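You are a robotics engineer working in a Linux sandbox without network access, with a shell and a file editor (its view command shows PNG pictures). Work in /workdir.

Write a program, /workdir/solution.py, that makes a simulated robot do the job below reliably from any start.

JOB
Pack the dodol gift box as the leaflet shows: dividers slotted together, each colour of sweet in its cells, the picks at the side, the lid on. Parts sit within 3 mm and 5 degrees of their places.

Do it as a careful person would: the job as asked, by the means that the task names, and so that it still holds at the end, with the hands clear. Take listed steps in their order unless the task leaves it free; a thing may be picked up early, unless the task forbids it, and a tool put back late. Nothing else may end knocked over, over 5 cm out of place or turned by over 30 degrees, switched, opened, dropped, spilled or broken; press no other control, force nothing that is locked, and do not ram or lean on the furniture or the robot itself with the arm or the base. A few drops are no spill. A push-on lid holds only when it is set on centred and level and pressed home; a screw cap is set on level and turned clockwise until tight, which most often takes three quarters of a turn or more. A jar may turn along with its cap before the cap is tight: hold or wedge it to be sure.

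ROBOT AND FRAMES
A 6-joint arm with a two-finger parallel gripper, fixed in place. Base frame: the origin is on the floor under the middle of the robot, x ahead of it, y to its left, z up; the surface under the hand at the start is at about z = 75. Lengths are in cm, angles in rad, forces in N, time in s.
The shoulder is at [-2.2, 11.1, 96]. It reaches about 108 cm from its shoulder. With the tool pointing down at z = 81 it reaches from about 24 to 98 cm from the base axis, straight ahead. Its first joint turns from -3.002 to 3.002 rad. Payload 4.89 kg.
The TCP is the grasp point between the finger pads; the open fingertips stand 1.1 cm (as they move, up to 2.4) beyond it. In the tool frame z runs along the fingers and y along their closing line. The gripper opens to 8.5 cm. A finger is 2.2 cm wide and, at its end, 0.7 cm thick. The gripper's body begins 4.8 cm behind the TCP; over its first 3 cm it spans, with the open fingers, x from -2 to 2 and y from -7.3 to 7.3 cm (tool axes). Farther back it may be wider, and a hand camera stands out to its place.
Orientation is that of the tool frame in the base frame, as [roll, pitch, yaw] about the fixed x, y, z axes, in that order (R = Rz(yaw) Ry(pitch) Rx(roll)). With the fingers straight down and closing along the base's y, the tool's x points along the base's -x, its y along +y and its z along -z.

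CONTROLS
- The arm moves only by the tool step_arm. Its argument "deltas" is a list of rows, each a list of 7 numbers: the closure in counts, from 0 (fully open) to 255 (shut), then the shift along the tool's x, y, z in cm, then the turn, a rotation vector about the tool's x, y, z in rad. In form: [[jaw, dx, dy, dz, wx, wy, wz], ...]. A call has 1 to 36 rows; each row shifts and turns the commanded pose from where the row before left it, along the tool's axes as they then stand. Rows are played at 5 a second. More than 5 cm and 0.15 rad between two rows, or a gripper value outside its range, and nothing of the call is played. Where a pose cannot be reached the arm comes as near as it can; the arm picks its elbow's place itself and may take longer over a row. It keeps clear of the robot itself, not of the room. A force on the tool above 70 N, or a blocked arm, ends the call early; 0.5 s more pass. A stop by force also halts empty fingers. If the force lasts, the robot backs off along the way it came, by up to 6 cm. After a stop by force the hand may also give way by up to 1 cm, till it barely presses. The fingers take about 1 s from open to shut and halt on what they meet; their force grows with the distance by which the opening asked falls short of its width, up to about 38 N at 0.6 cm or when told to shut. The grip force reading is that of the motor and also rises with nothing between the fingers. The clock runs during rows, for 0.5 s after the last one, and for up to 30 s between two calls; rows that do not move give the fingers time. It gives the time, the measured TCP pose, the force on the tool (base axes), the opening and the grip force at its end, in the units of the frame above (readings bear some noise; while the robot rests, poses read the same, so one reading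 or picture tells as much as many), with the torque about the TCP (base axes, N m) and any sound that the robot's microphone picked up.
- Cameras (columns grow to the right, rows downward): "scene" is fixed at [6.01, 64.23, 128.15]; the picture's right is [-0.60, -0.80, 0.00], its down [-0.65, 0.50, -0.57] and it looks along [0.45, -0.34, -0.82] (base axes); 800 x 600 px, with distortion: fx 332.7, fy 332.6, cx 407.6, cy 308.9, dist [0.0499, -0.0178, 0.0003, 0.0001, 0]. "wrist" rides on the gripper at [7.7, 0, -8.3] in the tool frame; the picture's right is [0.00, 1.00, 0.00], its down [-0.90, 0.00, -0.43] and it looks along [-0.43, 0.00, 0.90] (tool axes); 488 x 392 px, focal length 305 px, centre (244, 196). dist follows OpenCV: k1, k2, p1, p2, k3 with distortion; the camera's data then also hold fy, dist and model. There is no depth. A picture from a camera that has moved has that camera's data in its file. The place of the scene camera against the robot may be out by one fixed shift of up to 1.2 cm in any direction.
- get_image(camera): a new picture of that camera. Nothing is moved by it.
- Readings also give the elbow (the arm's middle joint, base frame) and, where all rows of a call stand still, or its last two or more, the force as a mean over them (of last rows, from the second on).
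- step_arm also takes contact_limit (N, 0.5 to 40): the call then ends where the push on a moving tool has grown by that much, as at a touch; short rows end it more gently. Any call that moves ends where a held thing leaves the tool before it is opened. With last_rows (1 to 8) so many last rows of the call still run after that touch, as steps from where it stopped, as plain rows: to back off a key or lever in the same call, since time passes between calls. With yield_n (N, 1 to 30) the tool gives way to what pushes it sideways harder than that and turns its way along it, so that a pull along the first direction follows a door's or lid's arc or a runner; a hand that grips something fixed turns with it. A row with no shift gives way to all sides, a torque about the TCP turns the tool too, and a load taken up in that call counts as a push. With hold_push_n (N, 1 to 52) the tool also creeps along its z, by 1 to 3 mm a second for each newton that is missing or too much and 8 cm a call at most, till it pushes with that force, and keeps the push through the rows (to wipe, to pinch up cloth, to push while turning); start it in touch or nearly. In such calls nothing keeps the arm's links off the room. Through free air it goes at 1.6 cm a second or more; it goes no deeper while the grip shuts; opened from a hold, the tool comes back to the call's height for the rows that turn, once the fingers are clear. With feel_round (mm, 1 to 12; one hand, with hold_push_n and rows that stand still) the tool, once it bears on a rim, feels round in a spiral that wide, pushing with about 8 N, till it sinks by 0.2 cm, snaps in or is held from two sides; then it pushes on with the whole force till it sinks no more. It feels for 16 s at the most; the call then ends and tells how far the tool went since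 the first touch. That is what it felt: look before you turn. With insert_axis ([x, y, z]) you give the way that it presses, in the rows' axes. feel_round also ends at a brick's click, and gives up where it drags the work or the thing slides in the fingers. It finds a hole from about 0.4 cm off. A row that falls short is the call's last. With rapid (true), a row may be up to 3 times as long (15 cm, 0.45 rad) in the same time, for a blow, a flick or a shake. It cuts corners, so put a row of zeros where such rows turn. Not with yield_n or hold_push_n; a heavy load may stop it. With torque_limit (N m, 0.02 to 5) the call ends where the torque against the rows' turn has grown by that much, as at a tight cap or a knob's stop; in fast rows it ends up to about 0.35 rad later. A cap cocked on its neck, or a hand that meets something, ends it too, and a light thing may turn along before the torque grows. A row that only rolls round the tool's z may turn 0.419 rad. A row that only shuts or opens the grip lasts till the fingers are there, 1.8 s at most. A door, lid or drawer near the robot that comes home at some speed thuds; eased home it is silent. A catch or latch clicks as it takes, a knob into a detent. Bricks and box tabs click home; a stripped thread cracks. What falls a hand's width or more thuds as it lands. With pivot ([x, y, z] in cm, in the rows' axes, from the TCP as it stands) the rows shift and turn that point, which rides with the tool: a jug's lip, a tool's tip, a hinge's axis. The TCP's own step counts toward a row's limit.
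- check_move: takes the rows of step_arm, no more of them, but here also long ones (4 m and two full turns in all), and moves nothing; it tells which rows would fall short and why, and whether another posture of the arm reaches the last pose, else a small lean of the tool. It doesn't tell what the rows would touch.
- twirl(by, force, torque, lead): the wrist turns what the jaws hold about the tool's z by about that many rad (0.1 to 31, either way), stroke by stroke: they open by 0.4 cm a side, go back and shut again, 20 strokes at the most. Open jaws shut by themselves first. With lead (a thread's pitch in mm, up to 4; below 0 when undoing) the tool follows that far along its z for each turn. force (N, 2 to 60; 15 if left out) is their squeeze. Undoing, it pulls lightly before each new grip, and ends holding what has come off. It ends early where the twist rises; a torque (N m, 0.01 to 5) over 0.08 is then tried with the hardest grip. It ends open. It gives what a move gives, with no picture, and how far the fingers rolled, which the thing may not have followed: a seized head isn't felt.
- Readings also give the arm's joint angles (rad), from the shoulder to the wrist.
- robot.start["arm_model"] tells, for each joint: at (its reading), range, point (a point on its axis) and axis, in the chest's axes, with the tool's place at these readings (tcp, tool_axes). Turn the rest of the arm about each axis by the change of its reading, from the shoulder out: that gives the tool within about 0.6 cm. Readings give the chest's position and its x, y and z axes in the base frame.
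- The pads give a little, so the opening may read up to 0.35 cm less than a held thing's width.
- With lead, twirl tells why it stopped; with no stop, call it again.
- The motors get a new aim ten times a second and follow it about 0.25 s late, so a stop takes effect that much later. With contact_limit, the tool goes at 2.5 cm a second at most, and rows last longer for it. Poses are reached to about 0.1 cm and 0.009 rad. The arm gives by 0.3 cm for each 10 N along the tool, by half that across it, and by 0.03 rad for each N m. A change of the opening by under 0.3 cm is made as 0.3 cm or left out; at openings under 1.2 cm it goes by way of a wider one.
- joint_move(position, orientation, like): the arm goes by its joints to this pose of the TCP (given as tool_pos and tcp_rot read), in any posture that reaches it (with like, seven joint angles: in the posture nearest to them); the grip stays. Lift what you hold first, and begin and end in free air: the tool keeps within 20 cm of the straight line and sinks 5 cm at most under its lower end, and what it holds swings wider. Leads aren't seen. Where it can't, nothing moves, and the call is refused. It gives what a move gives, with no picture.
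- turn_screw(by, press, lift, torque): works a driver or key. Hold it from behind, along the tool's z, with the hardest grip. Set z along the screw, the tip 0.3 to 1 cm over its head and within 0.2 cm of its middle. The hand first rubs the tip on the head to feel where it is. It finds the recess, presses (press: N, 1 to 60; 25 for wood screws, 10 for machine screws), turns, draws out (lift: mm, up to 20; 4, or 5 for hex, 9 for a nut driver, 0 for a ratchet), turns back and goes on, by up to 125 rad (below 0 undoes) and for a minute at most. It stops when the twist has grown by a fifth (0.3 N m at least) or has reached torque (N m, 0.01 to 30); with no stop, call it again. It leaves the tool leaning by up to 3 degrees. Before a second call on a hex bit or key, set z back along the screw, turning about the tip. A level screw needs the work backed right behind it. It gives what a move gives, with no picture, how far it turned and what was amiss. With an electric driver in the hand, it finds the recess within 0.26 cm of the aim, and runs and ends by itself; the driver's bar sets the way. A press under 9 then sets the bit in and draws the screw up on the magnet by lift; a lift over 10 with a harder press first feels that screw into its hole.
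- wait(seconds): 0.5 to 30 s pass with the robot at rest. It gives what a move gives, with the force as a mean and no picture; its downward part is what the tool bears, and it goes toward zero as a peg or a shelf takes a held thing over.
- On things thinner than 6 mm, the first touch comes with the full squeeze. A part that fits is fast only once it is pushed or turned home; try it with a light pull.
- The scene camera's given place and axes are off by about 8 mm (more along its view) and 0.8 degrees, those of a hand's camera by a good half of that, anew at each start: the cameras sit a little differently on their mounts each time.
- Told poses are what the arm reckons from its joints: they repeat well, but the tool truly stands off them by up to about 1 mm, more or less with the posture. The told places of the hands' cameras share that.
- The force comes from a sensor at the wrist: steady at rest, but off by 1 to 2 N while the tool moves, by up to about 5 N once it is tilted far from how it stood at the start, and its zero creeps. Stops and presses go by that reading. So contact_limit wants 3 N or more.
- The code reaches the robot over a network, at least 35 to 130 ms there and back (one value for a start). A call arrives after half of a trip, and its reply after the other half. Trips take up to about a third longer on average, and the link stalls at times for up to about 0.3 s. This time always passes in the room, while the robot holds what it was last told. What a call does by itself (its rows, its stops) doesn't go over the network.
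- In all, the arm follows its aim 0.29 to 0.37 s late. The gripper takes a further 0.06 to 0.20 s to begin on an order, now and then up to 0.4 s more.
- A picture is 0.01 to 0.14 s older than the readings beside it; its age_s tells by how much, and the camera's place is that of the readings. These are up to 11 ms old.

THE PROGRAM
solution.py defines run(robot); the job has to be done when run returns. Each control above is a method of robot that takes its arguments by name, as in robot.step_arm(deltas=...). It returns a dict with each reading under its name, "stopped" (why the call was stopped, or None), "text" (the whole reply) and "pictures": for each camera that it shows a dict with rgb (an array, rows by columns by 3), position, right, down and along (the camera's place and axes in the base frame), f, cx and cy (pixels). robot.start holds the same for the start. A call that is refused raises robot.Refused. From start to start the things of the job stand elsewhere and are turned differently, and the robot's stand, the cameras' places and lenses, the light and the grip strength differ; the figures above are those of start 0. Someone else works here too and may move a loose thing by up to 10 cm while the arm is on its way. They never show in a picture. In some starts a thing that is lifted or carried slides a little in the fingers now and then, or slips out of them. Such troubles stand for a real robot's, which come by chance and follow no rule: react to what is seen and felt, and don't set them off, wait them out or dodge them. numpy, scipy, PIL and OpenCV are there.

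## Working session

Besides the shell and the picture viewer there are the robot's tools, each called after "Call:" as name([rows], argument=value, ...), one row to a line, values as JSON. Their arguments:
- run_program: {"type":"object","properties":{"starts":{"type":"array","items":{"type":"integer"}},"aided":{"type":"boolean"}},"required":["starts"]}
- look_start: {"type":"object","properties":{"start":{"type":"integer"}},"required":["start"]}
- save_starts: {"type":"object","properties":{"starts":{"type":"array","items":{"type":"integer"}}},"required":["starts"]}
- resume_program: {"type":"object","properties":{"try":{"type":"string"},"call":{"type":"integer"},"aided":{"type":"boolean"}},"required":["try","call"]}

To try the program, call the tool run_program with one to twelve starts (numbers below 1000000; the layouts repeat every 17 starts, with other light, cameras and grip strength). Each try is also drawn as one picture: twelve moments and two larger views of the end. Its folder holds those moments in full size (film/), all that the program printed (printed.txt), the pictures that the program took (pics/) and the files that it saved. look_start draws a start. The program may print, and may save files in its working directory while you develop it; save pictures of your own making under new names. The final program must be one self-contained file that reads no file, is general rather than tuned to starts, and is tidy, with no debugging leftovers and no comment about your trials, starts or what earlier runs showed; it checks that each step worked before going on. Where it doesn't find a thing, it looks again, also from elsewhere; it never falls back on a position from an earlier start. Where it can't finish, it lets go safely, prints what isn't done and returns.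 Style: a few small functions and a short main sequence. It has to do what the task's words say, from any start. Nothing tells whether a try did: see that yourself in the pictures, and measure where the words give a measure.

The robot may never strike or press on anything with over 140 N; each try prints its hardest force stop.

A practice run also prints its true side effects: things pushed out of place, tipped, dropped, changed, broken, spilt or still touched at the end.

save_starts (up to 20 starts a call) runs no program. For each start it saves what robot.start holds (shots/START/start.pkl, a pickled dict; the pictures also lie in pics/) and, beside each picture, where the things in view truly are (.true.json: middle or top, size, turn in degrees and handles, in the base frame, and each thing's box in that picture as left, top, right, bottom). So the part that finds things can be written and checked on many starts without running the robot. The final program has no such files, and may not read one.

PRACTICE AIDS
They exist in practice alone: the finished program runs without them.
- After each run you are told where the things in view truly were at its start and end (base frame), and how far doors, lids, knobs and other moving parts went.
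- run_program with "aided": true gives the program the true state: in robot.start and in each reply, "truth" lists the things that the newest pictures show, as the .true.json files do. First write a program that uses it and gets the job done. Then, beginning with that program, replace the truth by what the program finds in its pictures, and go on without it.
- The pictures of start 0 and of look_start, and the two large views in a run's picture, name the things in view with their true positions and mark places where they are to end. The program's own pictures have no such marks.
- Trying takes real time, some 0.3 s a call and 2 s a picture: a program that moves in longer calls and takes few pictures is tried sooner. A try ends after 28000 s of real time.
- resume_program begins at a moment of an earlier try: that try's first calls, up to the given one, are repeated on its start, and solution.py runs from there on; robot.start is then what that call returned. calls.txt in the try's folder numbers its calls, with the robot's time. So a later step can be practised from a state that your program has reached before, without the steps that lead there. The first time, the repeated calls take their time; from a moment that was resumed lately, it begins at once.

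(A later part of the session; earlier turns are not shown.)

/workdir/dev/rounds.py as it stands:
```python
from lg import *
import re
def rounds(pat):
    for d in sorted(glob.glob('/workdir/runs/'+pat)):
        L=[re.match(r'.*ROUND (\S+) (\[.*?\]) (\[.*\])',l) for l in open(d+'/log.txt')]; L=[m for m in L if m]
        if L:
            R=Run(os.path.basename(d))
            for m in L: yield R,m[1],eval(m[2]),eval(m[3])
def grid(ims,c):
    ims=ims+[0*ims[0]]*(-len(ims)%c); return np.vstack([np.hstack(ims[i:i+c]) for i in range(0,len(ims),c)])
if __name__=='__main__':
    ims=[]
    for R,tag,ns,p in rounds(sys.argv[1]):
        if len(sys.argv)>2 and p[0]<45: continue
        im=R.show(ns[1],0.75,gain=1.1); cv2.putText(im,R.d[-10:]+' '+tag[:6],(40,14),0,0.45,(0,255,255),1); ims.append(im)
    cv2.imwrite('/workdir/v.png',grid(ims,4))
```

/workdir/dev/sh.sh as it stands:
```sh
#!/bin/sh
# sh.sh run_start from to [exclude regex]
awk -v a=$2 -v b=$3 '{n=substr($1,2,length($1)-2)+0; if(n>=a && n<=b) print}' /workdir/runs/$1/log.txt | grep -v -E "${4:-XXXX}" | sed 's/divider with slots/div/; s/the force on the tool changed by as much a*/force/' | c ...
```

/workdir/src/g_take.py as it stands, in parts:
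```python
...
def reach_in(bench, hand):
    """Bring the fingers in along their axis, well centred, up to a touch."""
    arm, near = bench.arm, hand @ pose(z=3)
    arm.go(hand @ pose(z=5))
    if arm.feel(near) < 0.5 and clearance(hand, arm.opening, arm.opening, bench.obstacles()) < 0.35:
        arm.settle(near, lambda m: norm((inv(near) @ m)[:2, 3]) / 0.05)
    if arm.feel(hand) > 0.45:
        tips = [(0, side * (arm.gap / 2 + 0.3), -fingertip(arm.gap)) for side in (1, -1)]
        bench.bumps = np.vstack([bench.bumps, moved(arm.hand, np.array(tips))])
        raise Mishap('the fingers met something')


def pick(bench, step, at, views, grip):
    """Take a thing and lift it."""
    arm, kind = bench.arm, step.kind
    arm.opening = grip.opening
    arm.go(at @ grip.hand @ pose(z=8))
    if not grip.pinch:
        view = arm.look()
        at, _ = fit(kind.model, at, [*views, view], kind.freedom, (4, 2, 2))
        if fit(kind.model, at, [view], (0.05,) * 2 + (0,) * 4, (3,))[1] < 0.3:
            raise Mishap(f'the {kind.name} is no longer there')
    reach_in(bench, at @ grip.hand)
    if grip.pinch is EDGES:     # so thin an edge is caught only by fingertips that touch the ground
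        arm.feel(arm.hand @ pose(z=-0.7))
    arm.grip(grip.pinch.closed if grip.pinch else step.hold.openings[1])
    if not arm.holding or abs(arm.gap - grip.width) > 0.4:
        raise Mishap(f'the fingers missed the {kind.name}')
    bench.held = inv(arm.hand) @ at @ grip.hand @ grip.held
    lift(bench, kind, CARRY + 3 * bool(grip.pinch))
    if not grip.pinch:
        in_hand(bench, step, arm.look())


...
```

Call:
run_program(starts=[3,8,12,13,14,15,16,6], aided=true)

```text
start 3: the program ran to its end; ended at 2402 s after 1428 calls; force stops 0; side effects: none; picture: runs/026_start3/film.png
truly, at the start (base frame, cm): red gift box middle [75.8, 5.9, 77.0], turned 180.0 degrees; slotted card divider middle [56.5, 38.7, 76.8], turned -90.0 degrees; slotted card divider middle [60.5, 38.7, 76.8], turned -90.0 degrees; slotted card divider middle [64.5, 38.7, 76.8], turned -90.0 degrees; slotted card divider middle [68.5, 38.7, 76.8], turned -90.0 degrees; brown soursop sweet middle [82.5, 51.4, 77.3], turned -91.0 degrees; brown soursop sweet middle [74.0, 47.2, 77.3], turned 51.0 degrees; brown soursop sweet middle [60.8, -12.3, 77.3], turned -169.0 degrees; green pandan sweet middle [84.7, 40.5, 77.3], turned -132.0 degrees; green pandan sweet middle [77.6, 39.3, 77.3], turned -169.0 degrees; green pandan sweet middle [54.1, -18.0, 77.3], turned -107.0 degrees; purple yam sweet middle [82.9, 19.9, 76.5], turned 57.0 degrees; purple yam sweet middle [78.6, 30.2, 77.3], turned 93.0 degrees; purple yam sweet middle [54.7, -31.3, 77.3], turned -67.0 degrees; bamboo pick packet middle [51.0, -7.7, 76.2], turned -67.0 degrees; window lid middle [74.6, -21.1, 77.9], turned -91.0 degrees
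truly, at the end (base frame, cm): red gift box middle [75.3, 6.4, 77.0], turned 179.0 degrees; slotted card divider middle [76.5, 3.6, 76.4], turned 179.0 degrees; slotted card divider middle [76.6, 9.3, 76.4], turned 179.0 degrees; slotted card divider middle [73.7, 6.5, 76.4], turned -91.0 degrees; slotted card divider middle [79.4, 6.4, 76.4], turned -91.0 degrees; brown soursop sweet middle [71.0, 12.3, 76.9], turned 60.0 degrees; brown soursop sweet middle [82.3, 0.6, 76.9], turned -61.0 degrees; brown soursop sweet middle [76.6, 6.5, 76.9], turned 60.0 degrees; green pandan sweet middle [82.3, 12.0, 76.9], turned -61.0 degrees; green pandan sweet middle [70.7, 6.4, 76.9], turned 58.0 degrees; green pandan sweet middle [76.5, 0.7, 76.9], turned 59.0 degrees; purple yam sweet middle [76.7, 12.2, 76.9], turned 60.0 degrees; purple yam sweet middle [82.4, 6.3, 76.9], turned 57.0 degrees; purple yam sweet middle [70.8, 0.8, 76.9], turned -61.0 degrees; window lid middle [75.2, 6.5, 79.5], turned -1.0 degrees
The box is packed.

start 8: the program ran to its end; ended at 2371 s after 1475 calls; force stops 0; side effects: none; picture: runs/026_start8/film.png
truly, at the start (base frame, cm): red gift box middle [67.4, 19.1, 77.0], turned 158.0 degrees; slotted card divider middle [51.5, 48.7, 76.8], turned -90.0 degrees; slotted card divider middle [55.5, 48.7, 76.8], turned -90.0 degrees; slotted card divider middle [59.5, 48.7, 76.8], turned -90.0 degrees; slotted card divider middle [63.5, 48.7, 76.8], turned -90.0 degrees; brown soursop sweet middle [79.2, 62.9, 77.1], turned 125.0 degrees; brown soursop sweet middle [69.1, 63.0, 77.1], turned 13.0 degrees; brown soursop sweet middle [56.1, -1.5, 77.3], turned 17.0 degrees; green pandan sweet middle [71.0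, 55.1, 77.3], turned 52.0 degrees; green pandan sweet middle [69.0, 48.7, 77.3], turned 98.0 degrees; green pandan sweet middle [55.7, -15.1, 77.3], turned -6.0 degrees; purple yam sweet middle [77.6, 39.8, 77.3], turned 144.0 degrees; purple yam sweet middle [69.0, 40.2, 77.3], turned 145.0 degrees; purple yam sweet middle [48.5, -24.4, 77.0], turned 122.0 degrees; bamboo pick packet middle [43.2, -4.2, 76.3], turned 171.0 degrees; window lid middle [74.3, -16.6, 77.8], turned 94.0 degrees
truly, at the end (base frame, cm): red gift box middle [54.6, 28.4, 78.4], turned 159.0 degrees; slotted card divider middle [54.7, 25.3, 78.0], turned 159.0 degrees; slotted card divider middle [56.8, 30.6, 77.6], turned 159.0 degrees; slotted card divider middle [53.2, 29.0, 77.8], turned -111.0 degrees; slotted card divider middle [58.4, 27.0, 77.8], turned -111.0 degrees; brown soursop sweet middle [53.2, 34.8, 77.9], turned 166.0 degrees; brown soursop sweet middle [56.5, 28.0, 78.3], turned 36.0 degrees; brown soursop sweet middle [59.7, 20.3, 78.7], turned -77.0 degrees; green pandan sweet middle [63.3, 31.6, 77.8], turned 165.0 degrees; green pandan sweet middle [51.2, 30.0, 78.3], turned 160.0 degrees; green pandan sweet middle [54.4, 23.3, 78.6], turned 43.0 degrees; purple yam sweet middle [58.2, 33.1, 77.9], turned 161.0 degrees; purple yam sweet middle [61.6, 26.3, 78.2], turned 38.0 degrees; purple yam sweet middle [49.1, 25.2, 78.6], turned -77.0 degrees; bamboo pick packet middle [52.4, 19.2, 75.8], turned -116.0 degrees; window lid middle [74.3, -16.6, 77.8], turned 94.0 degrees
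Not done: packet of picks, lid

start 12: the program ran to its end; ended at 1574 s after 914 calls; force stops 0; side effects: none; picture: runs/026_start12/film.png
truly, at the start (base frame, cm): red gift box middle [60.8, 22.0, 77.0], turned -11.0 degrees; slotted card divider middle [51.7, 57.1, 76.8], turned -96.0 degrees; slotted card divider middle [55.7, 56.7, 76.8], turned -96.0 degrees; slotted card divider middle [59.6, 56.2, 76.8], turned -96.0 degrees; slotted card divider middle [63.6, 55.8, 76.8], turned -96.0 degrees; brown soursop sweet middle [77.0, 62.9, 77.3], turned -96.0 degrees; brown soursop sweet middle [70.0, 63.7, 77.3], turned 45.0 degrees; brown soursop sweet middle [52.2, 7.2, 76.9], turned 135.0 degrees; green pandan sweet middle [78.3, 51.5, 77.3], turned 67.0 degrees; green pandan sweet middle [70.7, 56.9, 77.3], turned -95.0 degrees; green pandan sweet middle [51.0, -7.6, 77.3], turned -116.0 degrees; purple yam sweet middle [76.2, 43.1, 77.3], turned -153.0 degrees; purple yam sweet middle [66.7, 37.8, 76.5], turned -109.0 degrees; purple yam sweet middle [48.4, -18.4, 77.3], turned -31.0 degrees; bamboo pick packet middle [40.7, -9.9, 76.3], turned -145.0 degrees; window lid middle [65.0, -6.5, 77.9], turned -85.0 degrees
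truly, at the end (base frame, cm): red gift box middle [60.2, 22.2, 77.0], turned -12.0 degrees; slotted card divider middle [59.6, 25.2, 76.4], turned 168.0 degrees; slotted card divider middle [58.4, 19.7, 76.4], turned 168.0 degrees; slotted card divider middle [61.7, 21.8, 76.4], turned -102.0 degrees; slotted card divider middle [56.2, 23.0, 76.4], turned -102.0 degrees; brown soursop sweet middle [63.3, 15.7, 76.9], turned -13.0 degrees; brown soursop sweet middle [59.0, 22.4, 76.9], turned 110.0 degrees; brown soursop sweet middle [54.6, 29.2, 76.9], turned -130.0 degrees; green pandan sweet middle [52.2, 18.1, 76.9], turned 108.0 degrees; green pandan sweet middle [64.5, 21.3, 76.9], turned -13.0 degrees; green pandan sweet middle [60.2, 27.9, 76.9], turned -12.0 degrees; purple yam sweet middle [57.8, 16.9, 76.9], turned -130.0 degrees; purple yam sweet middle [53.6, 23.7, 76.9], turned -133.0 degrees; purple yam sweet middle [65.7, 26.7, 76.9], turned 109.0 degrees; bamboo pick packet middle [68.6, 20.4, 76.2], turned -103.0 degrees; window lid middle [60.3, 22.2, 79.5], turned -12.0 degrees
The box is packed.

start 13: the program ran to its end; ended at 2767 s after 1621 calls; force stops 0; side effects: none; picture: runs/026_start13/film.png
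truly, at the start (base frame, cm): red gift box middle [59.5, 15.7, 77.0], turned -6.0 degrees; slotted card divider middle [47.7, 43.6, 76.8], turned -90.0 degrees; slotted card divider middle [51.7, 43.6, 76.8], turned -90.0 degrees; slotted card divider middle [55.7, 43.6, 76.8], turned -90.0 degrees; slotted card divider middle [59.7, 43.6, 76.8], turned -90.0 degrees; brown soursop sweet middle [75.2, 51.7, 77.3], turned 0.0 degrees; brown soursop sweet middle [65.2, 52.1, 77.3], turned 51.0 degrees; brown soursop sweet middle [51.8, -4.0, 77.3], turned -165.0 degrees; green pandan sweet middle [73.5, 40.5, 77.3], turned -103.0 degrees; green pandan sweet middle [64.1, 42.0, 77.3], turned 152.0 degrees; green pandan sweet middle [53.6, -16.7, 77.3], turned 9.0 degrees; purple yam sweet middle [73.8, 33.3, 77.3], turned 98.0 degrees; purple yam sweet middle [65.2, 31.3, 77.3], turned -60.0 degrees; purple yam sweet middle [51.2, -25.2, 77.3], turned 130.0 degrees; bamboo pick packet middle [44.2, -4.6, 76.5], turned 113.0 degrees; window lid middle [66.2, -11.9, 77.9], turned -87.0 degrees
truly, at the end (base frame, cm): red gift box middle [61.0, 15.7, 77.0], turned -3.0 degrees; slotted card divider middle [59.9, 18.6, 76.4], turned 177.0 degrees; slotted card divider middle [59.6, 13.0, 76.4], turned 177.0 degrees; slotted card divider middle [62.6, 15.7, 76.4], turned -93.0 degrees; slotted card divider middle [56.9, 16.0, 76.4], turned -93.0 degrees; brown soursop sweet middle [65.0, 9.8, 76.9], turned -4.0 degrees; brown soursop sweet middle [59.7, 15.9, 76.9], turned 118.0 degrees; brown soursop sweet middle [54.3, 21.7, 76.9], turned 121.0 degrees; green pandan sweet middle [53.6, 10.3, 76.9], turned -123.0 degrees; green pandan sweet middle [65.5, 15.4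, 76.9], turned -126.0 degrees; green pandan sweet middle [59.9, 21.4, 76.9], turned 120.0 degrees; purple yam sweet middle [59.5, 10.1, 76.9], turned 119.0 degrees; purple yam sweet middle [54.1, 16.1, 76.9], turned 121.0 degrees; purple yam sweet middle [65.7, 21.2, 76.9], turned -122.0 degrees; bamboo pick packet middle [36.2, 1.5, 75.8], turned -173.0 degrees; window lid middle [66.2, -11.9, 77.9], turned -87.0 degrees
Not done: packet of picks, lid

start 14: the program ran to its end; ended at 2006 s after 1176 calls; force stops 0; side effects: none; picture: runs/026_start14/film.png
truly, at the start (base frame, cm): red gift box middle [59.4, 17.9, 77.0], turned -167.0 degrees; slotted card divider middle [46.5, 52.8, 76.8], turned -90.0 degrees; slotted card divider middle [50.5, 52.8, 76.8], turned -90.0 degrees; slotted card divider middle [54.5, 52.8, 76.8], turned -90.0 degrees; slotted card divider middle [58.5, 52.8, 76.8], turned -90.0 degrees; brown soursop sweet middle [71.1, 61.2, 77.3], turned -90.0 degrees; brown soursop sweet middle [64.8, 67.0, 77.0], turned 174.0 degrees; brown soursop sweet middle [50.9, 1.8, 77.3], turned 80.0 degrees; green pandan sweet middle [71.9, 53.6, 77.3], turned -5.0 degrees; green pandan sweet middle [64.1, 58.0, 77.3], turned -7.0 degrees; green pandan sweet middle [40.2, 4.8, 76.5], turned -145.0 degrees; purple yam sweet middle [71.9, 41.0, 77.3], turned 123.0 degrees; purple yam sweet middle [65.6, 39.3, 77.3], turned 14.0 degrees; purple yam sweet middle [37.0, -13.5, 76.5], turned 29.0 degrees; bamboo pick packet middle [46.7, -9.1, 76.6], turned -92.0 degrees; window lid middle [65.8, -9.8, 77.9], turned -92.0 degrees
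truly, at the end (base frame, cm): red gift box middle [59.2, 17.5, 77.0], turned -166.0 degrees; slotted card divider middle [61.1, 15.0, 76.4], turned -166.0 degrees; slotted card divider middle [59.8, 20.5, 76.4], turned -166.0 degrees; slotted card divider middle [57.7, 17.1, 76.4], turned -76.0 degrees; slotted card divider middle [63.2, 18.4, 76.4], turned -76.0 degrees; brown soursop sweet middle [53.7, 22.0, 76.9], turned -46.0 degrees; brown soursop sweet middle [60.4, 17.8, 76.9], turned 73.0 degrees; brown soursop sweet middle [67.4, 13.6, 76.9], turned 72.0 degrees; green pandan sweet middle [64.7, 24.7, 76.9], turned -43.0 degrees; green pandan sweet middle [54.9, 16.4, 76.9], turned 72.0 degrees; green pandan sweet middle [61.8, 12.3, 76.9], turned -46.0 degrees; purple yam sweet middle [59.1, 23.2, 76.9], turned -165.0 degrees; purple yam sweet middle [66.1, 19.2, 76.9], turned -46.0 degrees; purple yam sweet middle [56.3, 10.9, 76.9], turned -45.0 degrees; bamboo pick packet middle [51.0, 15.4, 76.2], turned 104.0 degrees; window lid middle [65.8, -9.8, 77.9], turned -92.0 degrees
Not done: packet of picks, lid

start 15: the program ran to its end; ended at 1338 s after 830 calls; force stops 0; side effects: none; picture: runs/026_start15/film.png
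truly, at the start (base frame, cm): 
truly, at the end (base frame, cm): red gift box middle [59.7, 19.0, 77.0], turned -78.0 degrees; slotted card divider middle [62.2, 20.8, 76.4], turned -78.0 degrees; slotted card divider middle [56.6, 19.6, 76.4], turned -78.0 degrees; slotted card divider middle [60.0, 17.4, 76.4], turned -168.0 degrees; slotted card divider middle [58.8, 23.0, 76.4], turned -168.0 degrees; brown soursop sweet middle [55.0, 13.5, 76.9], turned -80.0 degrees; brown soursop sweet middle [59.4, 20.2, 76.9], turned 44.0 degrees; brown soursop sweet middle [63.8, 26.9, 76.9], turned 42.0 degrees; green pandan sweet middle [52.7, 24.7, 76.9], turned -78.0 degrees; green pandan sweet middle [60.6, 14.6, 76.9], turned 43.0 degrees; green pandan sweet middle [65.1, 21.4, 76.9], turned -80.0 degrees; purple yam sweet middle [73.4, 21.2, 76.5], turned -176.0 degrees; purple yam sweet middle [65.2, 37.2, 77.3], turned -146.0 degrees; purple yam sweet middle [27.7, -7.7, 76.5], turned -64.0 degrees; bamboo pick packet middle [36.8, 2.7, 75.8], turned -171.0 degrees; window lid middle [66.4, -10.8, 77.9], turned -90.0 degrees
Not done: purple sweet, purple sweet, purple sweet, packet of picks, lid

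start 16: the program ran to its end; ended at 2327 s after 1292 calls; force stops 0; side effects: none; picture: runs/026_start16/film.png
truly, at the start (base frame, cm): red gift box middle [74.6, 12.3, 77.0], turned 10.0 degrees; slotted card divider middle [61.2, 42.9, 76.8], turned -89.0 degrees; slotted card divider middle [65.2, 43.0, 76.8], turned -89.0 degrees; slotted card divider middle [69.2, 43.1, 76.8], turned -89.0 degrees; slotted card divider middle [73.2, 43.1, 76.8], turned -89.0 degrees; brown soursop sweet middle [85.5, 51.9, 77.3], turned -89.0 degrees; brown soursop sweet middle [77.9, 58.0, 76.9], turned -153.0 degrees; brown soursop sweet middle [66.9, -5.8, 77.3], turned 82.0 degrees; green pandan sweet middle [88.7, 45.4, 77.3], turned 160.0 degrees; green pandan sweet middle [81.9, 42.3, 77.3], turned 171.0 degrees; green pandan sweet middle [52.9, -11.6, 76.5], turned -93.0 degrees; purple yam sweet middle [84.9, 28.3, 76.9], turned 173.0 degrees; purple yam sweet middle [78.8, 34.7, 77.3], turned 146.0 degrees; purple yam sweet middle [67.5, -27.5, 77.3], turned -73.0 degrees; bamboo pick packet middle [58.9, -29.1, 75.8], turned 95.0 degrees; window lid middle [81.3, -15.5, 77.9], turned 1.0 degrees
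truly, at the end (base frame, cm): red gift box middle [74.8, 12.2, 77.0], turned 11.0 degrees; slotted card divider middle [73.1, 14.8, 76.4], turned -169.0 degrees; slotted card divider middle [74.1, 9.2, 76.4], turned -169.0 degrees; slotted card divider middle [76.4, 12.6, 76.4], turned 101.0 degrees; slotted card divider middle [70.7, 11.5, 76.4], turned 101.0 degrees; brown soursop sweet middle [80.3, 7.4, 76.9], turned -110.0 degrees; brown soursop sweet middle [73.6, 12.1, 76.9], turned -111.0 degrees; brown soursop sweet middle [66.9, 16.5, 76.9], turned 11.0 degrees; green pandan sweet middle [69.1, 5.4, 76.9], turned -109.0 degrees; green pandan sweet middle [79.2, 13.0, 76.9], turned -110.0 degrees; green pandan sweet middle [72.5, 17.6, 76.9], turned 10.0 degrees; purple yam sweet middle [74.6, 6.5, 76.9], turned -109.0 degrees; purple yam sweet middle [68.0, 10.9, 76.9], turned 135.0 degrees; purple yam sweet middle [78.1, 18.7, 76.9], turned -109.0 degrees; bamboo pick packet middle [83.3, 13.7, 76.2], turned 100.0 degrees; window lid middle [74.8, 12.3, 79.5], turned 11.0 degrees
The box is packed.

start 6: the program ran to its end; ended at 1635 s after 810 calls; force stops 0; side effects: none; picture: runs/026_start6/film.png
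truly, at the start (base frame, cm): red gift box middle [74.3, 27.0, 77.0], turned -103.0 degrees; slotted card divider middle [56.5, 58.7, 76.8], turned -90.0 degrees; slotted card divider middle [60.5, 58.7, 76.8], turned -90.0 degrees; slotted card divider middle [64.5, 58.7, 76.8], turned -90.0 degrees; slotted card divider middle [68.5, 58.7, 76.8], turned -90.0 degrees; brown soursop sweet middle [79.6, 69.8, 77.3], turned 76.0 degrees; brown soursop sweet middle [72.1, 69.9, 77.3], turned 83.0 degrees; brown soursop sweet middle [59.0, 11.4, 77.3], turned -156.0 degrees; green pandan sweet middle [80.8, 61.1, 77.3], turned 78.0 degrees; green pandan sweet middle [71.8, 63.1, 77.3], turned 90.0 degrees; green pandan sweet middle [54.9, 3.6, 77.3], turned 73.0 degrees; purple yam sweet middle [77.1, 43.1, 76.5], turned 149.0 degrees; purple yam sweet middle [74.0, 50.2, 77.3], turned 145.0 degrees; purple yam sweet middle [59.9, -15.5, 77.0], turned 103.0 degrees; bamboo pick packet middle [40.7, 5.0, 75.8], turned -174.0 degrees; window lid middle [75.0, -1.2, 77.9], turned -90.0 degrees
truly, at the end (base frame, cm): red gift box middle [79.6, 28.5, 77.0], turned -91.0 degrees; slotted card divider middle [82.5, 29.7, 76.4], turned -92.0 degrees; slotted card divider middle [76.8, 29.8, 76.4], turned -92.0 degrees; slotted card divider middle [79.6, 26.9, 76.4], turned 178.0 degrees; slotted card divider middle [79.7, 32.6, 76.4], turned 179.0 degrees; brown soursop sweet middle [79.8, 29.4, 76.9], turned 29.0 degrees; brown soursop sweet middle [73.2, 30.6, 76.7], turned -25.0 degrees; brown soursop sweet middle [85.9, 35.0, 76.9], turned -91.0 degrees; green pandan sweet middle [80.9, 61.1, 77.3], turned 78.0 degrees; green pandan sweet middle [71.9, 63.1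, 77.3], turned 90.0 degrees; green pandan sweet middle [54.9, 3.6, 77.3], turned 73.0 degrees; purple yam sweet middle [77.1, 43.1, 76.5], turned 149.0 degrees; purple yam sweet middle [74.1, 50.2, 77.3], turned 145.0 degrees; purple yam sweet middle [59.9, -15.5, 77.0], turned 103.0 degrees; bamboo pick packet middle [40.7, 5.0, 75.8], turned -174.0 degrees; window lid middle [75.0, -1.2, 77.9], turned -90.0 degrees
Not done: brown sweet, green sweet, green sweet, green sweet, purple sweet, purple sweet, purple sweet, packet of picks, lid
```

```bash
cd /workdir; python3 dev/sum.py '026_*' | sed 's/fingers missed the/missed/g; s/fingers met something/met/g; s/ | #[0-9]*\[[0-9]*\] slide//g; s/!place:stop//g'
```

```text
026_start12 34 rounds: #0[20] INJECT 0.00 !work_on:stop | #0[43] INJECT 0.00 !work_on:stop | #2[154] INJECT 0.00 !work_on:stop | #3[222] INJECT 0.00 !work_on:stop | #5[360] INJECT 0.00 !work_on:stop | #6[421] CUP/t9 stand_aside | #6[454] INJECT 1.00 !work_on:stop | #7[505] INJECT 1.00 !work_on:stop | #8[555] INJECT 0.02 !work_on:stop | #10[678] INJECT 0.00 !work_on:stop
026_start13 64 rounds: #0[0] !survey:box could not be measured | #0[22] survey | #0[42] INJECT 0.00 !work_on:stop | #1[109] INJECT 0.05 !work_on:stop | #1[132] FACES/t23 !pick:met | #1[149] FACES/t23 stand_aside | #1[176] EDGES/t0 lay_on_corner | #1[202] FACES/t47 stand_aside | #2[270] INJECT 1.00 !work_on:stop | #2[294] low0.40 FACES/t15 stand_aside | #3[363] INJECT 0.35 !work_on:stop | #3[388] FACES/t8 stand_aside | #4[457] INJECT 0.18 !work_on:stop | #5[518] INJECT 0.06 !work_on:stop | #6[585] INJECT 0.57 !work_on:stop | #7[647] INJECT 0.00 !work_on:stop | #8[714] INJECT 0.88 !work_on:stop | #9[784] INJECT 0.23 !work_on:stop | #9[807] CUP/t1 stand_aside | #9[833] INJECT 1.00 !work_on:stop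 | #10[899] INJECT 1.00 !work_on:stop | #11[951] INJECT 0.91 !work_on:stop | #11[974] low0.18 CUP/t18 stand_aside | #11[999] CUP/t14 stand_aside | #12[1061] INJECT 0.83 !work_on:stop | #12[1084] CUP/t25 !pick:met | #12[1104] CUP/t28 !pick:met | #12[1123] CUP/t34 !pick:met | #12[1142] CUP/t16 stand_aside | #13[1246] INJECT 0.53 !work_on:stop | #13[1270] SIDES/t0 stand_aside | #13[1295] SIDES/t1 stand_aside | #13[1320] SIDES/t1 stand_aside | #13[1345] SIDES/t0 stand_aside | #13[1370] SIDES/t1 stand_aside | #13[1395] SIDES/t1 stand_aside | #13[1420] SIDES/t0 stand_aside | #13[1445] SIDES/t1 stand_aside | #13[1470] SIDES/t0 stand_aside | #13[1495] SIDES/t0 stand_aside | #13[1520] SIDES/t0 stand_aside | #13[1545] SIDES/t1 stand_aside | #13[1570] SIDES/t0 stand_aside | #13[1595] SIDES/t0 stand_aside NOT DONE
026_start14 44 rounds: #2[106] INJECT 0.26 !work_on:stop | #3[174] INJECT 0.00 !work_on:stop | #5[279] CUP/t5 stand_aside | #5[311] INJECT 0.60 !work_on:stop | #5[335] CUP/t35 stand_aside | #6[407] INJECT 1.00 !work_on:stop | #8[528] INJECT 0.10 !work_on:stop | #9[595] INJECT 0.00 !work_on:stop | #10[670] INJECT 0.00 !work_on:stop | #12[774] INJECT 0.34 !work_on:stop | #13[850] INJECT 0.11 !work_on:stop | #13[919] SIDES/t4 !pick:missed packet of picks | #13[937] SIDES/t5 !pick:missed packet of picks | #13[957] SIDES/t5 !pick:missed packet of picks | #13[977] SIDES/t3 !pick:missed packet of picks | #13[996] SIDES/t6 !pick:missed packet of picks | #13[1016] SIDES/t6 !pick:missed packet of picks | #13[1037] SIDES/t4 !pick:missed packet of picks | #13[1056] SIDES/t3 !pick:missed packet of picks | #13[1075] SIDES/t3 !pick:missed packet of picks | #13[1094] SIDES/t3 !pick:missed packet of picks | #13[1113] SIDES/t4 !pick:missed packet of picks | #13[1136] SIDES/t6 !pick:missed packet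 of picks | #13[1156] SIDES/t4 !pick:missed packet of picks NOT DONE
026_start15 42 rounds: #0[0] !survey:box could not be measured | #0[22] survey | #2[127] INJECT 0.00 !work_on:stop | #3[194] INJECT 1.00 !work_on:stop | #3[218] INJECT 1.00 !work_on:stop | #8[469] INJECT 0.96 !work_on:stop | #8[492] low0.20 CUP/t7 !pick:met | #8[512] low0.20 CUP/t15 stand_aside | #8[538] CUP/t46 stand_aside | #8[564] CUP/t43 stand_aside | #9[627] CUP/t5 stand_aside | #10[717] !examine:it is out of reach | #10[724] !examine:it is out of reach | #10[731] !examine:it is out of reach | #10[738] !examine:it is out of reach | #10[745] !examine:it is out of reach | #10[752] !examine:it is out of reach | #10[759] !examine:it is out of reach | #10[766] !examine:it is out of reach | #10[773] !examine:it is out of reach | #10[780] !examine:it is out of reach | #10[787] !examine:it is out of reach | #10[794] !examine:it is out of reach | #10[801] !examine:it is out of reach | #10[808] !examine:it is out of reach | #10[815] !examine:it is out of reach | #10[822] !examine:it is out of reach NOT DONE
026_start16 50 rounds: #3[149] INJECT 0.33 !work_on:stop | #3[173] EDGES/t1 lay_on_corner | #3[200] FACES/t47 stand_aside | #3[226] EDGES/t1 lay_on_corner | #3[253] FACES/t50 stand_aside | #3[279] INJECT 0.70 !work_on:stop | #4[348] INJECT 0.47 !work_on:stop | #5[435] CUP/t8 stand_aside | #5[467] INJECT 0.00 !work_on:stop | #6[535] CUP/t9 stand_aside | #6[569] INJECT 0.26 !work_on:stop | #6[594] INJECT 0.54 !work_on:stop | #6[618] INJECT 0.98 !work_on:stop | #7[669] INJECT 0.00 !work_on:stop | #8[736] INJECT 0.00 !work_on:stop | #9[802] CUP/t7 stand_aside | #10[902] INJECT 0.97 !work_on:stop | #10[926] low0.18 CUP/t8 stand_aside | #10[954] CUP/t14 stand_aside | #11[1049] INJECT 0.11 !work_on:stop | #12[1109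] INJECT 0.94 !work_on:stop | #13[1167] INJECT 1.00 !work_on:stop | #14[1227] INJECT 0.90 !work_on:stop
026_start3 58 rounds: #0[20] INJECT 0.00 !work_on:stop | #1[87] INJECT 1.00 !work_on:stop | #1[111] INJECT 0.78 !work_on:stop | #1[135] low0.50 | #3[222] INJECT 1.00 !work_on:stop | #3[255] low0.55 EDGES/t8 lay_on_corner | #3[282] FACES/t49 stand_aside | #4[353] INJECT 0.00 !work_on:stop | #4[375] INJECT 0.85 !work_on:stop | #4[399] CUP/t26 stand_aside | #5[496] CUP/t32 !pick:missed brown sweet | #5[520] CUP/t4 stand_aside | #5[547] CUP/t37 stand_aside | #5[573] INJECT 0.00 !work_on:stop | #5[597] INJECT 1.00 !work_on:stop | #6[651] INJECT 0.91 !work_on:stop | #6[675] CUP/t36 stand_aside | #10[956] INJECT 0.68 !work_on:stop | #11[1050] INJECT 0.00 !work_on:stop | #14[1363] INJECT 1.00 !work_on:stop
026_start6 32 rounds: #1[63] INJECT 0.50 !work_on:stop | #1[87] INJECT 0.00 !work_on:stop | #1[111] EDGES/t4 lay_on_corner | #1[138] FACES/t56 stand_aside | #5[332] CUP/t11 stand_aside | #5[364] INJECT 0.87 !work_on:stop | #5[388] CUP/t27 stand_aside | #5[413] CUP/t22 stand_aside | #6[505] CUP/t22 !pick:missed brown sweet | #6[523] CUP/t18 !pick:missed brown sweet | #6[542] CUP/t22 !pick:missed brown sweet | #6[561] CUP/t18 !pick:missed brown sweet | #6[580] CUP/t19 !pick:missed brown sweet | #6[599] CUP/t19 !pick:missed brown sweet | #6[618] CUP/t21 !pick:missed brown sweet | #6[637] CUP/t19 !pick:missed brown sweet | #6[656] CUP/t22 !pick:missed brown sweet | #6[675] CUP/t20 !pick:missed brown sweet | #6[694] CUP/t24 !pick:missed brown sweet | #6[713] CUP/t19 !pick:missed brown sweet | #6[732] CUP/t20 !pick:missed brown sweet | #6[751] CUP/t21 !pick:missed brown sweet | #6[770] CUP/t21 !pick:missed brown sweet | #6[789] CUP/t21 !pick:missed brown sweet NOT DONE
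026_start8 59 rounds: #0[20] INJECT 0.38 !work_on:stop | #0[44] EDGES/t20 lay_on_corner | #0[71] FACES/t48 stand_aside | #1[140] INJECT 0.74 !work_on:stop | #1[164] FACES/t32 !pick:missed divider | #1[183] EDGES/t0 lay_on_corner | #1[209] FACES/t53 stand_aside | #1[234] INJECT 1.00 !work_on:stop | #2[302] INJECT 0.64 !work_on:stop | #2[326] EDGES/t20 lay_on_corner | #2[352] FACES/t47 !pick:missed divider | #2[371] FACES/t47 !pick:missed divider | #2[390] FACES/t47 !pick:missed divider | #2[409] FACES/t47 stand_aside | #5[588] CUP/t6 !pick:missed brown sweet | #5[611] CUP/t9 stand_aside | #5[644] INJECT 0.15 !work_on:stop | #6[708] CUP/t17 stand_aside | #7[787] INJECT 1.00 !work_on:stop | #8[836] INJECT 0.00 !work_on:stop | #9[900] INJECT 0.90 !work_on:stop | #9[923] CUP/t28 stand_aside | #11[1059] INJECT 0.29 !work_on:stop | #12[1119] INJECT 0.41 !work_on:stop | #13[1192] INJECT 0.82 !work_on:stop | #13[1216] SIDES/t37 stand_aside SLIP !lay:stop | #13[1241] SIDES/t22 !pick:met | #13[1258] SIDES/t21 !pick:met | #13[1275] SIDES/t21 !pick:met | #13[1292] SIDES/t23 !pick:met | #13[1310] SIDES/t26 !pick:met | #13[1327] SIDES/t22 !pick:met | #13[1349] SIDES/t31 !pick:missed packet of picks | #13[1368] SIDES/t11 !pick:met | #13[1386] SIDES/t41 !pick:met | #13[1403] SIDES/t20 !pick:met | #13[1421] SIDES/t22 !pick:met | #13[1438] SIDES/t22 !pick:met | #13[1456] SIDES/t38 !pick:met NOT DONE
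```

```bash
cd /workdir && sh dev/sh.sh 026_start13 0 24 | cut -c1-250; sh dev/sh.sh 026_start15 0 24| cut -c1-200; sh dev/sh.sh 026_start13 1246 1345 "fit |PRINT|recover"; echo; sh dev/sh.sh 026_start14 850 960 "fit |PRINT|recover"
```

```text
[0] work_on ======= #0 up t 0
[20]   fit calibrate box [14, 16, 18, 20] 0.57 moved (1.18 0.22 0.00 | 0.0 0.0 0.1)
[20] MISHAP in survey the box could not be measured
[20] PRINT Trying again: the box could not be measured.
[20] recover 
[22] work_on ======= #0 up t 49.5
[0] work_on ======= #0 up t 0
[20]   fit calibrate box [14, 16, 18, 20] 0.51 moved (0.12 0.08 0.00 | 0.0 0.0 -0.7)
[20] MISHAP in survey the box could not be measured
[20] PRINT Trying again: the box could not be measured.
[20] recover 
[22] work_on ======= #0 up t 50.0
[1246] examine brown lead 59.5,16.0,0.4 y-1 t0 0.00 [1240, 1243, 1246]: 59.8,15.8,0.4 y118 t0 0.72 <err 0.08 -0.07 -0.02 y118 t0>
[1246] error brown #5 0.33 sure 0.72 (-0.10 0.03 -0.02 | 0.2 0.1 0.1)<true -0.06 0.13 z76.9 turn 1 t0>
[1246] work_on ======= #13 packet t 2106.9
[1255] examine packet lead 44.3,-4.7,0.7 y113 t7 0.97 [1249, 1252, 1255]: 44.4,-4.7,0.7 y113 t8 0.97 <err 0.05 -0.05 -0.01 y113 t13>
[1256] choose_grip usual hand 43.9,-4.6,4.1 y-67 t8 open 3.50 held (0.00 0.00 -3.42 | 0.0 0.0 0.0) room 6.28
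[1262] grip 1.25 gap 1.6 7.2N
[1264] pick held (-0.04 -0.06 -3.52 | 0.3 -0.6 0.4)
[1267] INJECT 0.53
[1267] MISHAP in work_on a move was stopped
[1270] work_on ======= #13 packet t 2147.7
[1280] examine packet lead 48.9,7.2,5.7 y24 t4 0.00 [1274, 1277, 1280]: 47.7,5.0,-0.0 y4 t0 0.99 <err 0.10 -0.06 -0.01 y-177 t90>
[1281] choose_grip SIDES hand 47.7,5.0,3.0 y4 t0 open 2.95 held (0.00 0.80 -2.22 | 90.0 0.2 -0.2) room 2.14
[1286] grip 1.25 gap 1.6 8.2N
[1287] pick held (0.02 0.80 -2.18 | 89.9 0.1 -0.4)
[1287] stand_aside 
[1291]   STOP stopped in row 10: force t 2186.6 [35.97, 3.88, 77.59] F [0.8, 2.5, 1.1] T [-0.2, -0.06, 0.0] gap 1.6
[1291] feel short 0.46 z 2.59 F [0.8, 2.5, 1.1]
[1295] lay at 36.2,2.5,1.2 y6 t34
[1295] work_on ======= #13 packet t 2191.5
[1305] examine packet lead 36.2,2.5,1.2 y6 t34 0.00 [1299, 1302, 1305]: 36.2,1.6,0.0 y6 t0 0.99 <err 0.11 -0.03 0.00 y-174 t90>
[1306] choose_grip SIDES hand 36.2,1.4,3.0 y6 t1 open 2.97 held (-0.00 0.80 -2.22 | 90.0 0.6 -0.6) room 9.00
[1311] grip 1.25 gap 1.56 8.3N
[1312] pick held (-0.03 0.86 -2.34 | 89.8 0.8 -0.5)
[1312] stand_aside 
[1316]   STOP stopped in row 10: force t 2231.1 [36.03, 3.8, 77.59] F [0.7, 2.6, 0.1] T [-0.25, -0.05, -0.05] gap 1.56
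[1316] feel short 0.31 z 2.59 F [0.7, 2.6, 0.1]
[1320] lay at 36.2,2.3,1.1 y6 t33
[1320] work_on ======= #13 packet t 2236.2
[1330] examine packet lead 36.2,2.3,1.1 y6 t33 0.00 [1324, 1327, 1330]: 36.3,1.6,-0.0 y6 t0 0.97 <err 0.13 -0.05 -0.01 y-174 t90>
[1331] choose_grip SIDES hand 36.4,1.6,3.0 y6 t1 open 2.92 held (-0.00 0.80 -2.22 | 90.0 -0.8 0.8) room 9.00
[1336] grip 1.25 gap 1.56 9.0N
[1337] pick held (-0.03 0.77 -2.24 | 89.8 -1.1 1.3)
[1337] stand_aside 
[1341]   STOP stopped in row 10: force t 2276.3 [36.01, 3.78, 77.59] F [1.2, 3.0, 1.1] T [-0.23, -0.03, -0.06] gap 1.56
[1341] feel short 0.45 z 2.59 F [1.2, 3.0, 1.1]
[1345] lay at 36.0,2.3,1.3 y6 t34
[1345] work_on ======= #13 packet t 2281.4

[850] error up #0 0.11 sure 0.95 (-0.00 -0.03 0.01 | 0.0 0.2 -0.0)<true 0.01 0.03 z76.4 turn 0 t0>
[850] error up #1 0.18 sure 0.96 (-0.01 0.05 0.00 | -0.0 0.1 -0.0)<true -0.06 0.09 z76.4 turn 0 t0>
[850] error down #2 0.08 sure 0.96 (0.00 -0.02 -0.02 | 0.0 0.2 0.1)<true 0.00 -0.04 z76.4 turn 0 t180>
[850] error down #3 0.08 sure 0.96 (0.01 0.02 0.01 | 0.0 0.1 0.1)<true 0.09 -0.01 z76.4 turn 0 t180>
[850] error brown #4 0.47 sure 0.74 (-0.06 -0.02 0.04 | 0.2 0.7 -2.3)<true -0.05 0.05 z76.9 turn -2 t0>
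[850] error brown #5 0.23 sure 0.76 (0.03 -0.06 -0.05 | -0.2 0.5 -0.7)<true 0.01 -0.00 z76.9 turn -1 t0>
[850] error brown #6 0.38 sure 0.74 (-0.09 0.02 -0.02 | -1.0 -0.5 0.2)<true -0.22 0.02 z76.9 turn 0 t0>
[850] error green #7 0.23 sure 0.75 (0.06 -0.05 0.01 | -0.4 -0.1 -0.1)<true 0.08 -0.06 z76.9 turn 0 t0>
[850] error green #8 0.41 sure 0.68 (0.06 0.09 -0.06 | 1.4 0.9 -2.0)<true 0.07 0.00 z76.9 turn -2 t0>
[850] error green #9 0.71 sure 0.74 (-0.04 0.01 0.01 | -0.5 0.1 3.6)<true -0.11 0.06 z76.9 turn 3 t0>
[850] error purple #10 0.28 sure 0.75 (-0.00 0.04 -0.04 | -0.2 -0.8 1.4)<true -0.05 -0.01 z76.9 turn 1 t0>
[850] error purple #11 0.37 sure 0.75 (-0.14 -0.05 -0.04 | -1.6 1.2 1.9)<true -0.04 -0.00 z76.9 turn 0 t0>
[850] error purple #12 0.31 sure 0.71 (-0.04 0.10 -0.04 | 0.6 0.3 0.9)<true -0.03 0.16 z76.9 turn 1 t0>
[850] work_on ======= #13 packet t 1466.7
[859] examine packet lead 46.6,-9.2,0.7 y88 t2 0.98 [853, 856, 859]: 46.6,-9.2,0.7 y88 t2 0.98 <err -0.04 -0.09 -0.06 y-92 t0>
[860] choose_grip usual hand 46.8,-9.2,4.2 y-92 t2 open 3.50 held (-0.00 -0.00 -3.42 | -0.0 -0.0 -180.0) room 5.79
[866] grip 1.25 gap 1.56 11.9N
[868] pick held (-0.07 -0.12 -3.57 | 1.7 -0.3 -179.5)
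[871] INJECT 0.11
[871] MISHAP in work_on a move was stopped
[874] work_on ======= #13 packet t 1504.9
[884] examine packet lead 46.8,-5.4,5.4 y120 t2 0.00 [878, 881, 884]: 46.8,-6.6,0.8 y109 t3 0.98 <err -0.02 -0.14 0.02 y-71 t0>
[885] choose_grip usual hand 47.0,-6.6,4.2 y-71 t3 open 3.50 held (-0.00 -0.00 -3.42 | -0.0 -0.0 -180.0) room 5.22
[891] grip 1.25 gap 1.59 10.9N
[893] pick held (-0.22 -0.10 -3.56 | 2.1 0.3 -179.4)
[893] place 
[919] error packet #13 1.96 sure 0.76 (0.09 -0.33 0.19 | -13.5 -0.5 -0.1)<true 0.03 0.01 z76.2 turn 0 t0>
[919] work_on ======= #13 packet t 1577.0
[928] examine packet lead 50.9,15.3,0.4 y-76 t0 0.00 [922, 925, 928]: 50.3,15.1,1.1 y103 t20 0.76 <err -0.30 -0.24 0.69 y104 t0>; 52.5,17.0,0.9 y104 t0 0.66 <err 1.57 1.59 0.45 y10
[928] error packet #13 1.70 sure 0.73 (0.08 -0.27 0.13 | -11.7 -0.2 -0.0)<true 0.03 0.01 z76.2 turn 0 t0>
[929] choose_grip SIDES hand 49.4,17.0,4.9 y-77 t4 open 2.07 held (2.00 0.00 -3.71 | 0.2 -0.0 -180.0) room 0.40
[934] grip 1.25 gap 1.23 0.1N
[934] MISHAP in pick the fingers missed the packet of picks
[937] work_on ======= #13 packet t 1607.1
[947] examine packet lead 50.3,15.1,1.1 y103 t20 0.00 [941, 944, 947]: 50.5,15.1,0.7 y104 t18 0.79 <err -0.13 -0.20 0.27 y104 t0>; 52.5,17.0,0.8 y104 t1 0.70 <err 1.59 1.58 0.40 y1
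[947] error packet #13 2.28 sure 0.76 (0.07 -0.34 0.15 | -15.7 -0.2 -0.1)<true 0.03 0.01 z76.2 turn 0 t0>
[948] choose_grip SIDES hand 49.7,16.0,4.5 y-76 t5 open 2.01 held (0.98 0.00 -3.74 | -1.7 0.0 -180.0) room 0.32
[954] grip 1.25 gap 1.2 0.0N
[954] MISHAP in pick the fingers missed the packet of picks
[957] work_on ======= #13 packet t 1641.9
```

```bash
cd /workdir && cat dev/t21.py; cat dev/lg.py; sh dev/sh.sh 026_start8 1205 1260 "fit |PRINT|recover"; echo;  sh dev/sh.sh 026_start6 470 545 "fit |PRINT|recover"
```

```text
from rounds import *
R=Run(sys.argv[1]); n=int(sys.argv[2]); es=[e for e in R.ev if e['n']==n and e['by']=='examine']
ims=[]
for k in es[0]['views']:
    v=R.view(k); im=draw(v,None,None,2)
    for e,c in zip(es,[(255,255,0),(0,255,0),(255,0,255),(0,0,255)]):
        for u in outline(KINDS[e['name']].model,e['at'],v)[1]: cv2.circle(im,tuple(np.round((u+.5)*2-.5).astype(int).tolist()),1,c,-1)
    c=np.round(v.pixels(moved(es[0]['at'],np.array([[0,0,1.]])))[0]*2).astype(int); w=int(sys.argv[3]) if len(sys.argv)>3 else 250
    im=cv2.copyMakeBorder(im,w,w,w,w,0)[c[1]:c[1]+2*w,c[0]:c[0]+2*w]; ims.append(im)
cv2.imwrite('/workdir/v.png',np.hstack(ims))
from lib import *
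import json
KINDS={'box':BOX,'lid':LID,'packet':PACKET,'up':SLOTS_UP,'down':SLOTS_DOWN,'top':TOP_EDGE,**SWEETS}
class Run:
    def __init__(s,d):
        s.d=glob.glob(f'/workdir/runs/{d}')[0]; L=pickle.load(open(s.d+'/log.pkl','rb')); s.V={v['n']:v for v in L['views']}; s.ev=L['ev']
        fs=sorted(glob.glob(s.d+'/pics/*_wrist.png'),key=lambda f:int(os.path.basename(f).split('_')[0]))[1:]; s.F={n:f[:-4] for n,f in zip(s.V,fs)}
        if len(fs)!=len(s.V): print('pics',len(fs),len(s.V))
        s.cam=Camera(); s.cam.mount,s.cam.gain=L['views'][-1]['mount'],L['views'][-1]['gain']
    def view(s,n):
        f=s.F[n]; p=json.load(open(f+'.json')); p['rgb']=cv2.imread(f+'.png')[...,::-1]
        v=View(p,s.V[n]['gap'],s.cam); v.truth=s.V[n]['truth']; v.n=n; return v
    def fits(s,n,by=None): return [e for e in s.ev if e['n']==n and (by is None or e['by']==by)]
    def show(s,n,sc=1,crop=None,gain=1.0,by=None):
        v=s.view(n); im=draw(v,None,None,sc,gain=gain); at=None
        for e in s.fits(n,by):
            at=e['at']
            for u in outline(KINDS[e['name']].model,at,v)[1]: cv2.circle(im,tuple(np.round((u+.5)*sc-.5).astype(int).tolist()),1 if sc>1.5 else 0,(255,255,0),-1)
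        if crop: im=im[int(crop[1]*sc):int(crop[3]*sc),int(crop[0]*sc):int(crop[2]*sc)].copy()
        cv2.putText(im,str(n),(3,14),0,0.5,(0,255,255),1); return im
[1208] grip 1.25 gap 1.56 8.8N
[1210] pick held (-0.01 -0.15 -3.51 | 1.3 0.2 -179.7)
[1213] INJECT 0.82
[1213] MISHAP in work_on a move was stopped
[1216] work_on ======= #13 packet t 1988.7
[1226] examine packet lead 57.3,19.3,5.5 y-118 t0 0.00 [1220, 1223, 1226]: 52.1,18.5,-0.0 y65 t1 0.94 <err -0.12 -0.20 -0.01 y-115 t180>; 58.3,20.3,-0.2 y70 t31 0.81 <err 6.47 1.42
[1227] choose_grip SIDES hand 58.3,23.4,3.4 y69 t37 open 2.39 held (-3.02 -0.00 -2.21 | -180.0 -0.0 -2.7) room 0.04
[1235] grip 1.25 gap 1.51 5.9N
[1236] pick held (-3.03 0.04 -2.28 | -179.9 -0.5 -3.2)
[1236] stand_aside 
[1238]   STOP stopped in row 18: the held thing left the tool; the command t 2025.0 [49.39, 32.34, 86.84] F [1.4, 0.2, 0.8] T [-0.03, 0.25, 0.03] gap 1.24
[1238] MISHAP in lay a move was stopped
[1241] work_on ======= #13 packet t 2028.2
[1251] examine packet lead 47.6,29.9,9.5 y59 t173 0.00 [1245, 1248, 1251]: 49.0,31.9,2.0 y61 t45 0.69 <err -2.56 13.00 1.75 y-115 t180>; 55.4,28.5,2.1 y60 t41 0.68 <err 3.77 9.60 1
[1252] choose_grip SIDES hand 50.2,31.3,4.6 y60 t22 open 3.20 held (0.00 0.80 -2.24 | 90.0 2.1 -2.1) room 1.29
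[1256]   STOP stopped in row 8: force t 2049.9 [50.63, 31.06, 80.92] F [0.3, -0.6, 1.3] T [0.04, -0.06, -0.01] gap 3.16
[1256] feel short 1.40 z 5.92 F [0.3, -0.6, 1.3]
[1256] MISHAP in pick the fingers met something
[1258] work_on ======= #13 packet t 2052.4

[475] grip 3.30 gap 3.76 13.2N
[477] pick held (0.01 0.01 -3.01 | 0.2 -0.6 -89.2)
[477] place 
[496] error brown #5 0.73 sure 0.76 (0.02 0.01 -0.03 | -0.3 0.3 3.7)<true 0.01 0.00 z76.9 turn 3 t0>
[496] work_on ======= #5 brown t 940.8
[505] examine brown lead 76.6,28.1,0.4 y-104 t0 0.00 [499, 502, 505]: 76.6,28.0,0.4 y140 t1 0.78 <err 0.19 0.01 -0.03 y19 t0>; 70.4,30.0,2.8 y177 t140 0.61 <err 0.24 0.05 -0.03 y-2
[505] error brown #5 0.71 sure 0.78 (0.03 0.00 -0.03 | -0.6 0.2 3.5)<true 0.01 0.00 z76.9 turn 3 t0>
[505] work_on ======= #6 brown t 948.9
[514] examine brown lead 70.4,30.0,2.9 y178 t140 0.54 [508, 511, 514]: 70.4,30.0,2.7 y-171 t141 0.62 <err 0.29 0.03 -0.14 y-25 t141>
[515] choose_grip CUP hand 69.5,30.6,4.0 y-96 t22 open 5.17 held (0.38 -0.00 -1.58 | 114.7 -88.0 -48.6) room 0.42
[520] grip 3.10 gap 4.16 18.5N
[520] MISHAP in pick the fingers missed the brown sweet
[523] work_on ======= #6 brown t 992.3
[533] examine brown lead 70.4,30.0,2.7 y-171 t141 0.00 [527, 530, 533]: 70.6,29.9,2.7 y-92 t142 0.59 <err 0.26 0.03 -0.15 y-24 t141>
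[534] choose_grip CUP hand 69.9,30.6,3.8 y-99 t18 open 5.10 held (0.47 -0.00 -1.24 | 166.9 -0.0 -67.4) room 0.44
[539] grip 3.10 gap 4.24 19.9N
[539] MISHAP in pick the fingers missed the brown sweet
[542] work_on ======= #6 brown t 1034.5
```

```bash
cd /workdir && sed -i 's/s.cam=Camera();/s.cam=Camera(inv(L["views"][0]["told"])@L["views"][0]["hand"]);/' dev/lg.py; rm -f v.png; cd dev; python3 t21.py 026_start6 514 170 && cp ../v.png /tmp/a.png; python3 t21.py 026_start8 1226 340 && cp ../v.png /tmp/b.png;  python3 t21.py 026_start14 928 340 && cp ../v.png /tmp/c.png; python3 -c "
import cv2,numpy as np
I=[cv2.imread(f'/tmp/{k}.png') for k in 'abc']; I=[cv2.resize(i,(1680,560),interpolation=cv2.INTER_CUBIC) for i in I]; cv2.imwrite('/workdir/v.png',np.vstack(I))"
```

```text
Traceback (most recent call last):
  File "/workdir/dev/t21.py", line 2, in <module>
    R=Run(sys.argv[1]); n=int(sys.argv[2]); es=[e for e in R.ev if e['n']==n and e['by']=='examine']
  File "/workdir/dev/lg.py", line 9, in __init__
    s.cam=Camera(inv(L["views"][0]["told"])@L["views"][0]["hand"]); s.cam.mount,s.cam.gain=L['views'][-1]['mount'],L['views'][-1]['gain']
          ~~~~~~^^^^^^^^^^^^^^^^^^^^^^^^^^^^^^^^^^^^^^^^^^^^^^^^^^
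TypeError: Camera() takes 0 positional arguments but 1 was given
Traceback (most recent call last):
  File "/workdir/dev/t21.py", line 2, in <module>
    R=Run(sys.argv[1]); n=int(sys.argv[2]); es=[e for e in R.ev if e['n']==n and e['by']=='examine']
  File "/workdir/dev/lg.py", line 9, in __init__
    s.cam=Camera(inv(L["views"][0]["told"])@L["views"][0]["hand"]); s.cam.mount,s.cam.gain=L['views'][-1]['mount'],L['views'][-1]['gain']
          ~~~~~~^^^^^^^^^^^^^^^^^^^^^^^^^^^^^^^^^^^^^^^^^^^^^^^^^^
TypeError: Camera() takes 0 positional arguments but 1 was given
Traceback (most recent call last):
  File "/workdir/dev/t21.py", line 2, in <module>
    R=Run(sys.argv[1]); n=int(sys.argv[2]); es=[e for e in R.ev if e['n']==n and e['by']=='examine']
  File "/workdir/dev/lg.py", line 9, in __init__
    s.cam=Camera(inv(L["views"][0]["told"])@L["views"][0]["hand"]); s.cam.mount,s.cam.gain=L['views'][-1]['mount'],L['views'][-1]['gain']
          ~~~~~~^^^^^^^^^^^^^^^^^^^^^^^^^^^^^^^^^^^^^^^^^^^^^^^^^^
TypeError: Camera() takes 0 positional arguments but 1 was given
[ WARN:0@0.008] global loadsave.cpp:275 findDecoder imread_('/tmp/a.png'): can't open/read file: check file path/integrity
[ WARN:0@0.008] global loadsave.cpp:275 findDecoder imread_('/tmp/b.png'): can't open/read file: check file path/integrity
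[ WARN:0@0.008] global loadsave.cpp:275 findDecoder imread_('/tmp/c.png'): can't open/read file: check file path/integrity
Traceback (most recent call last):
  File "<string>", line 3, in <module>
    I=[cv2.imread(f'/tmp/{k}.png') for k in 'abc']; I=[cv2.resize(i,(1680,560),interpolation=cv2.INTER_CUBIC) for i in I]; cv2.imwrite('/workdir/v.png',np.vstack(I))
                                                       ~~~~~~~~~~^^^^^^^^^^^^^^^^^^^^^^^^^^^^^^^^^^^^^^^^^^^^
cv2.error: OpenCV(4.12.0) /io/opencv/modules/imgproc/src/resize.cpp:4208: error: (-215:Assertion failed) !ssize.empty() in function 'resize'
```

View /workdir/v.png

```text
The path /workdir/v.png does not exist. Please provide a valid path.
```

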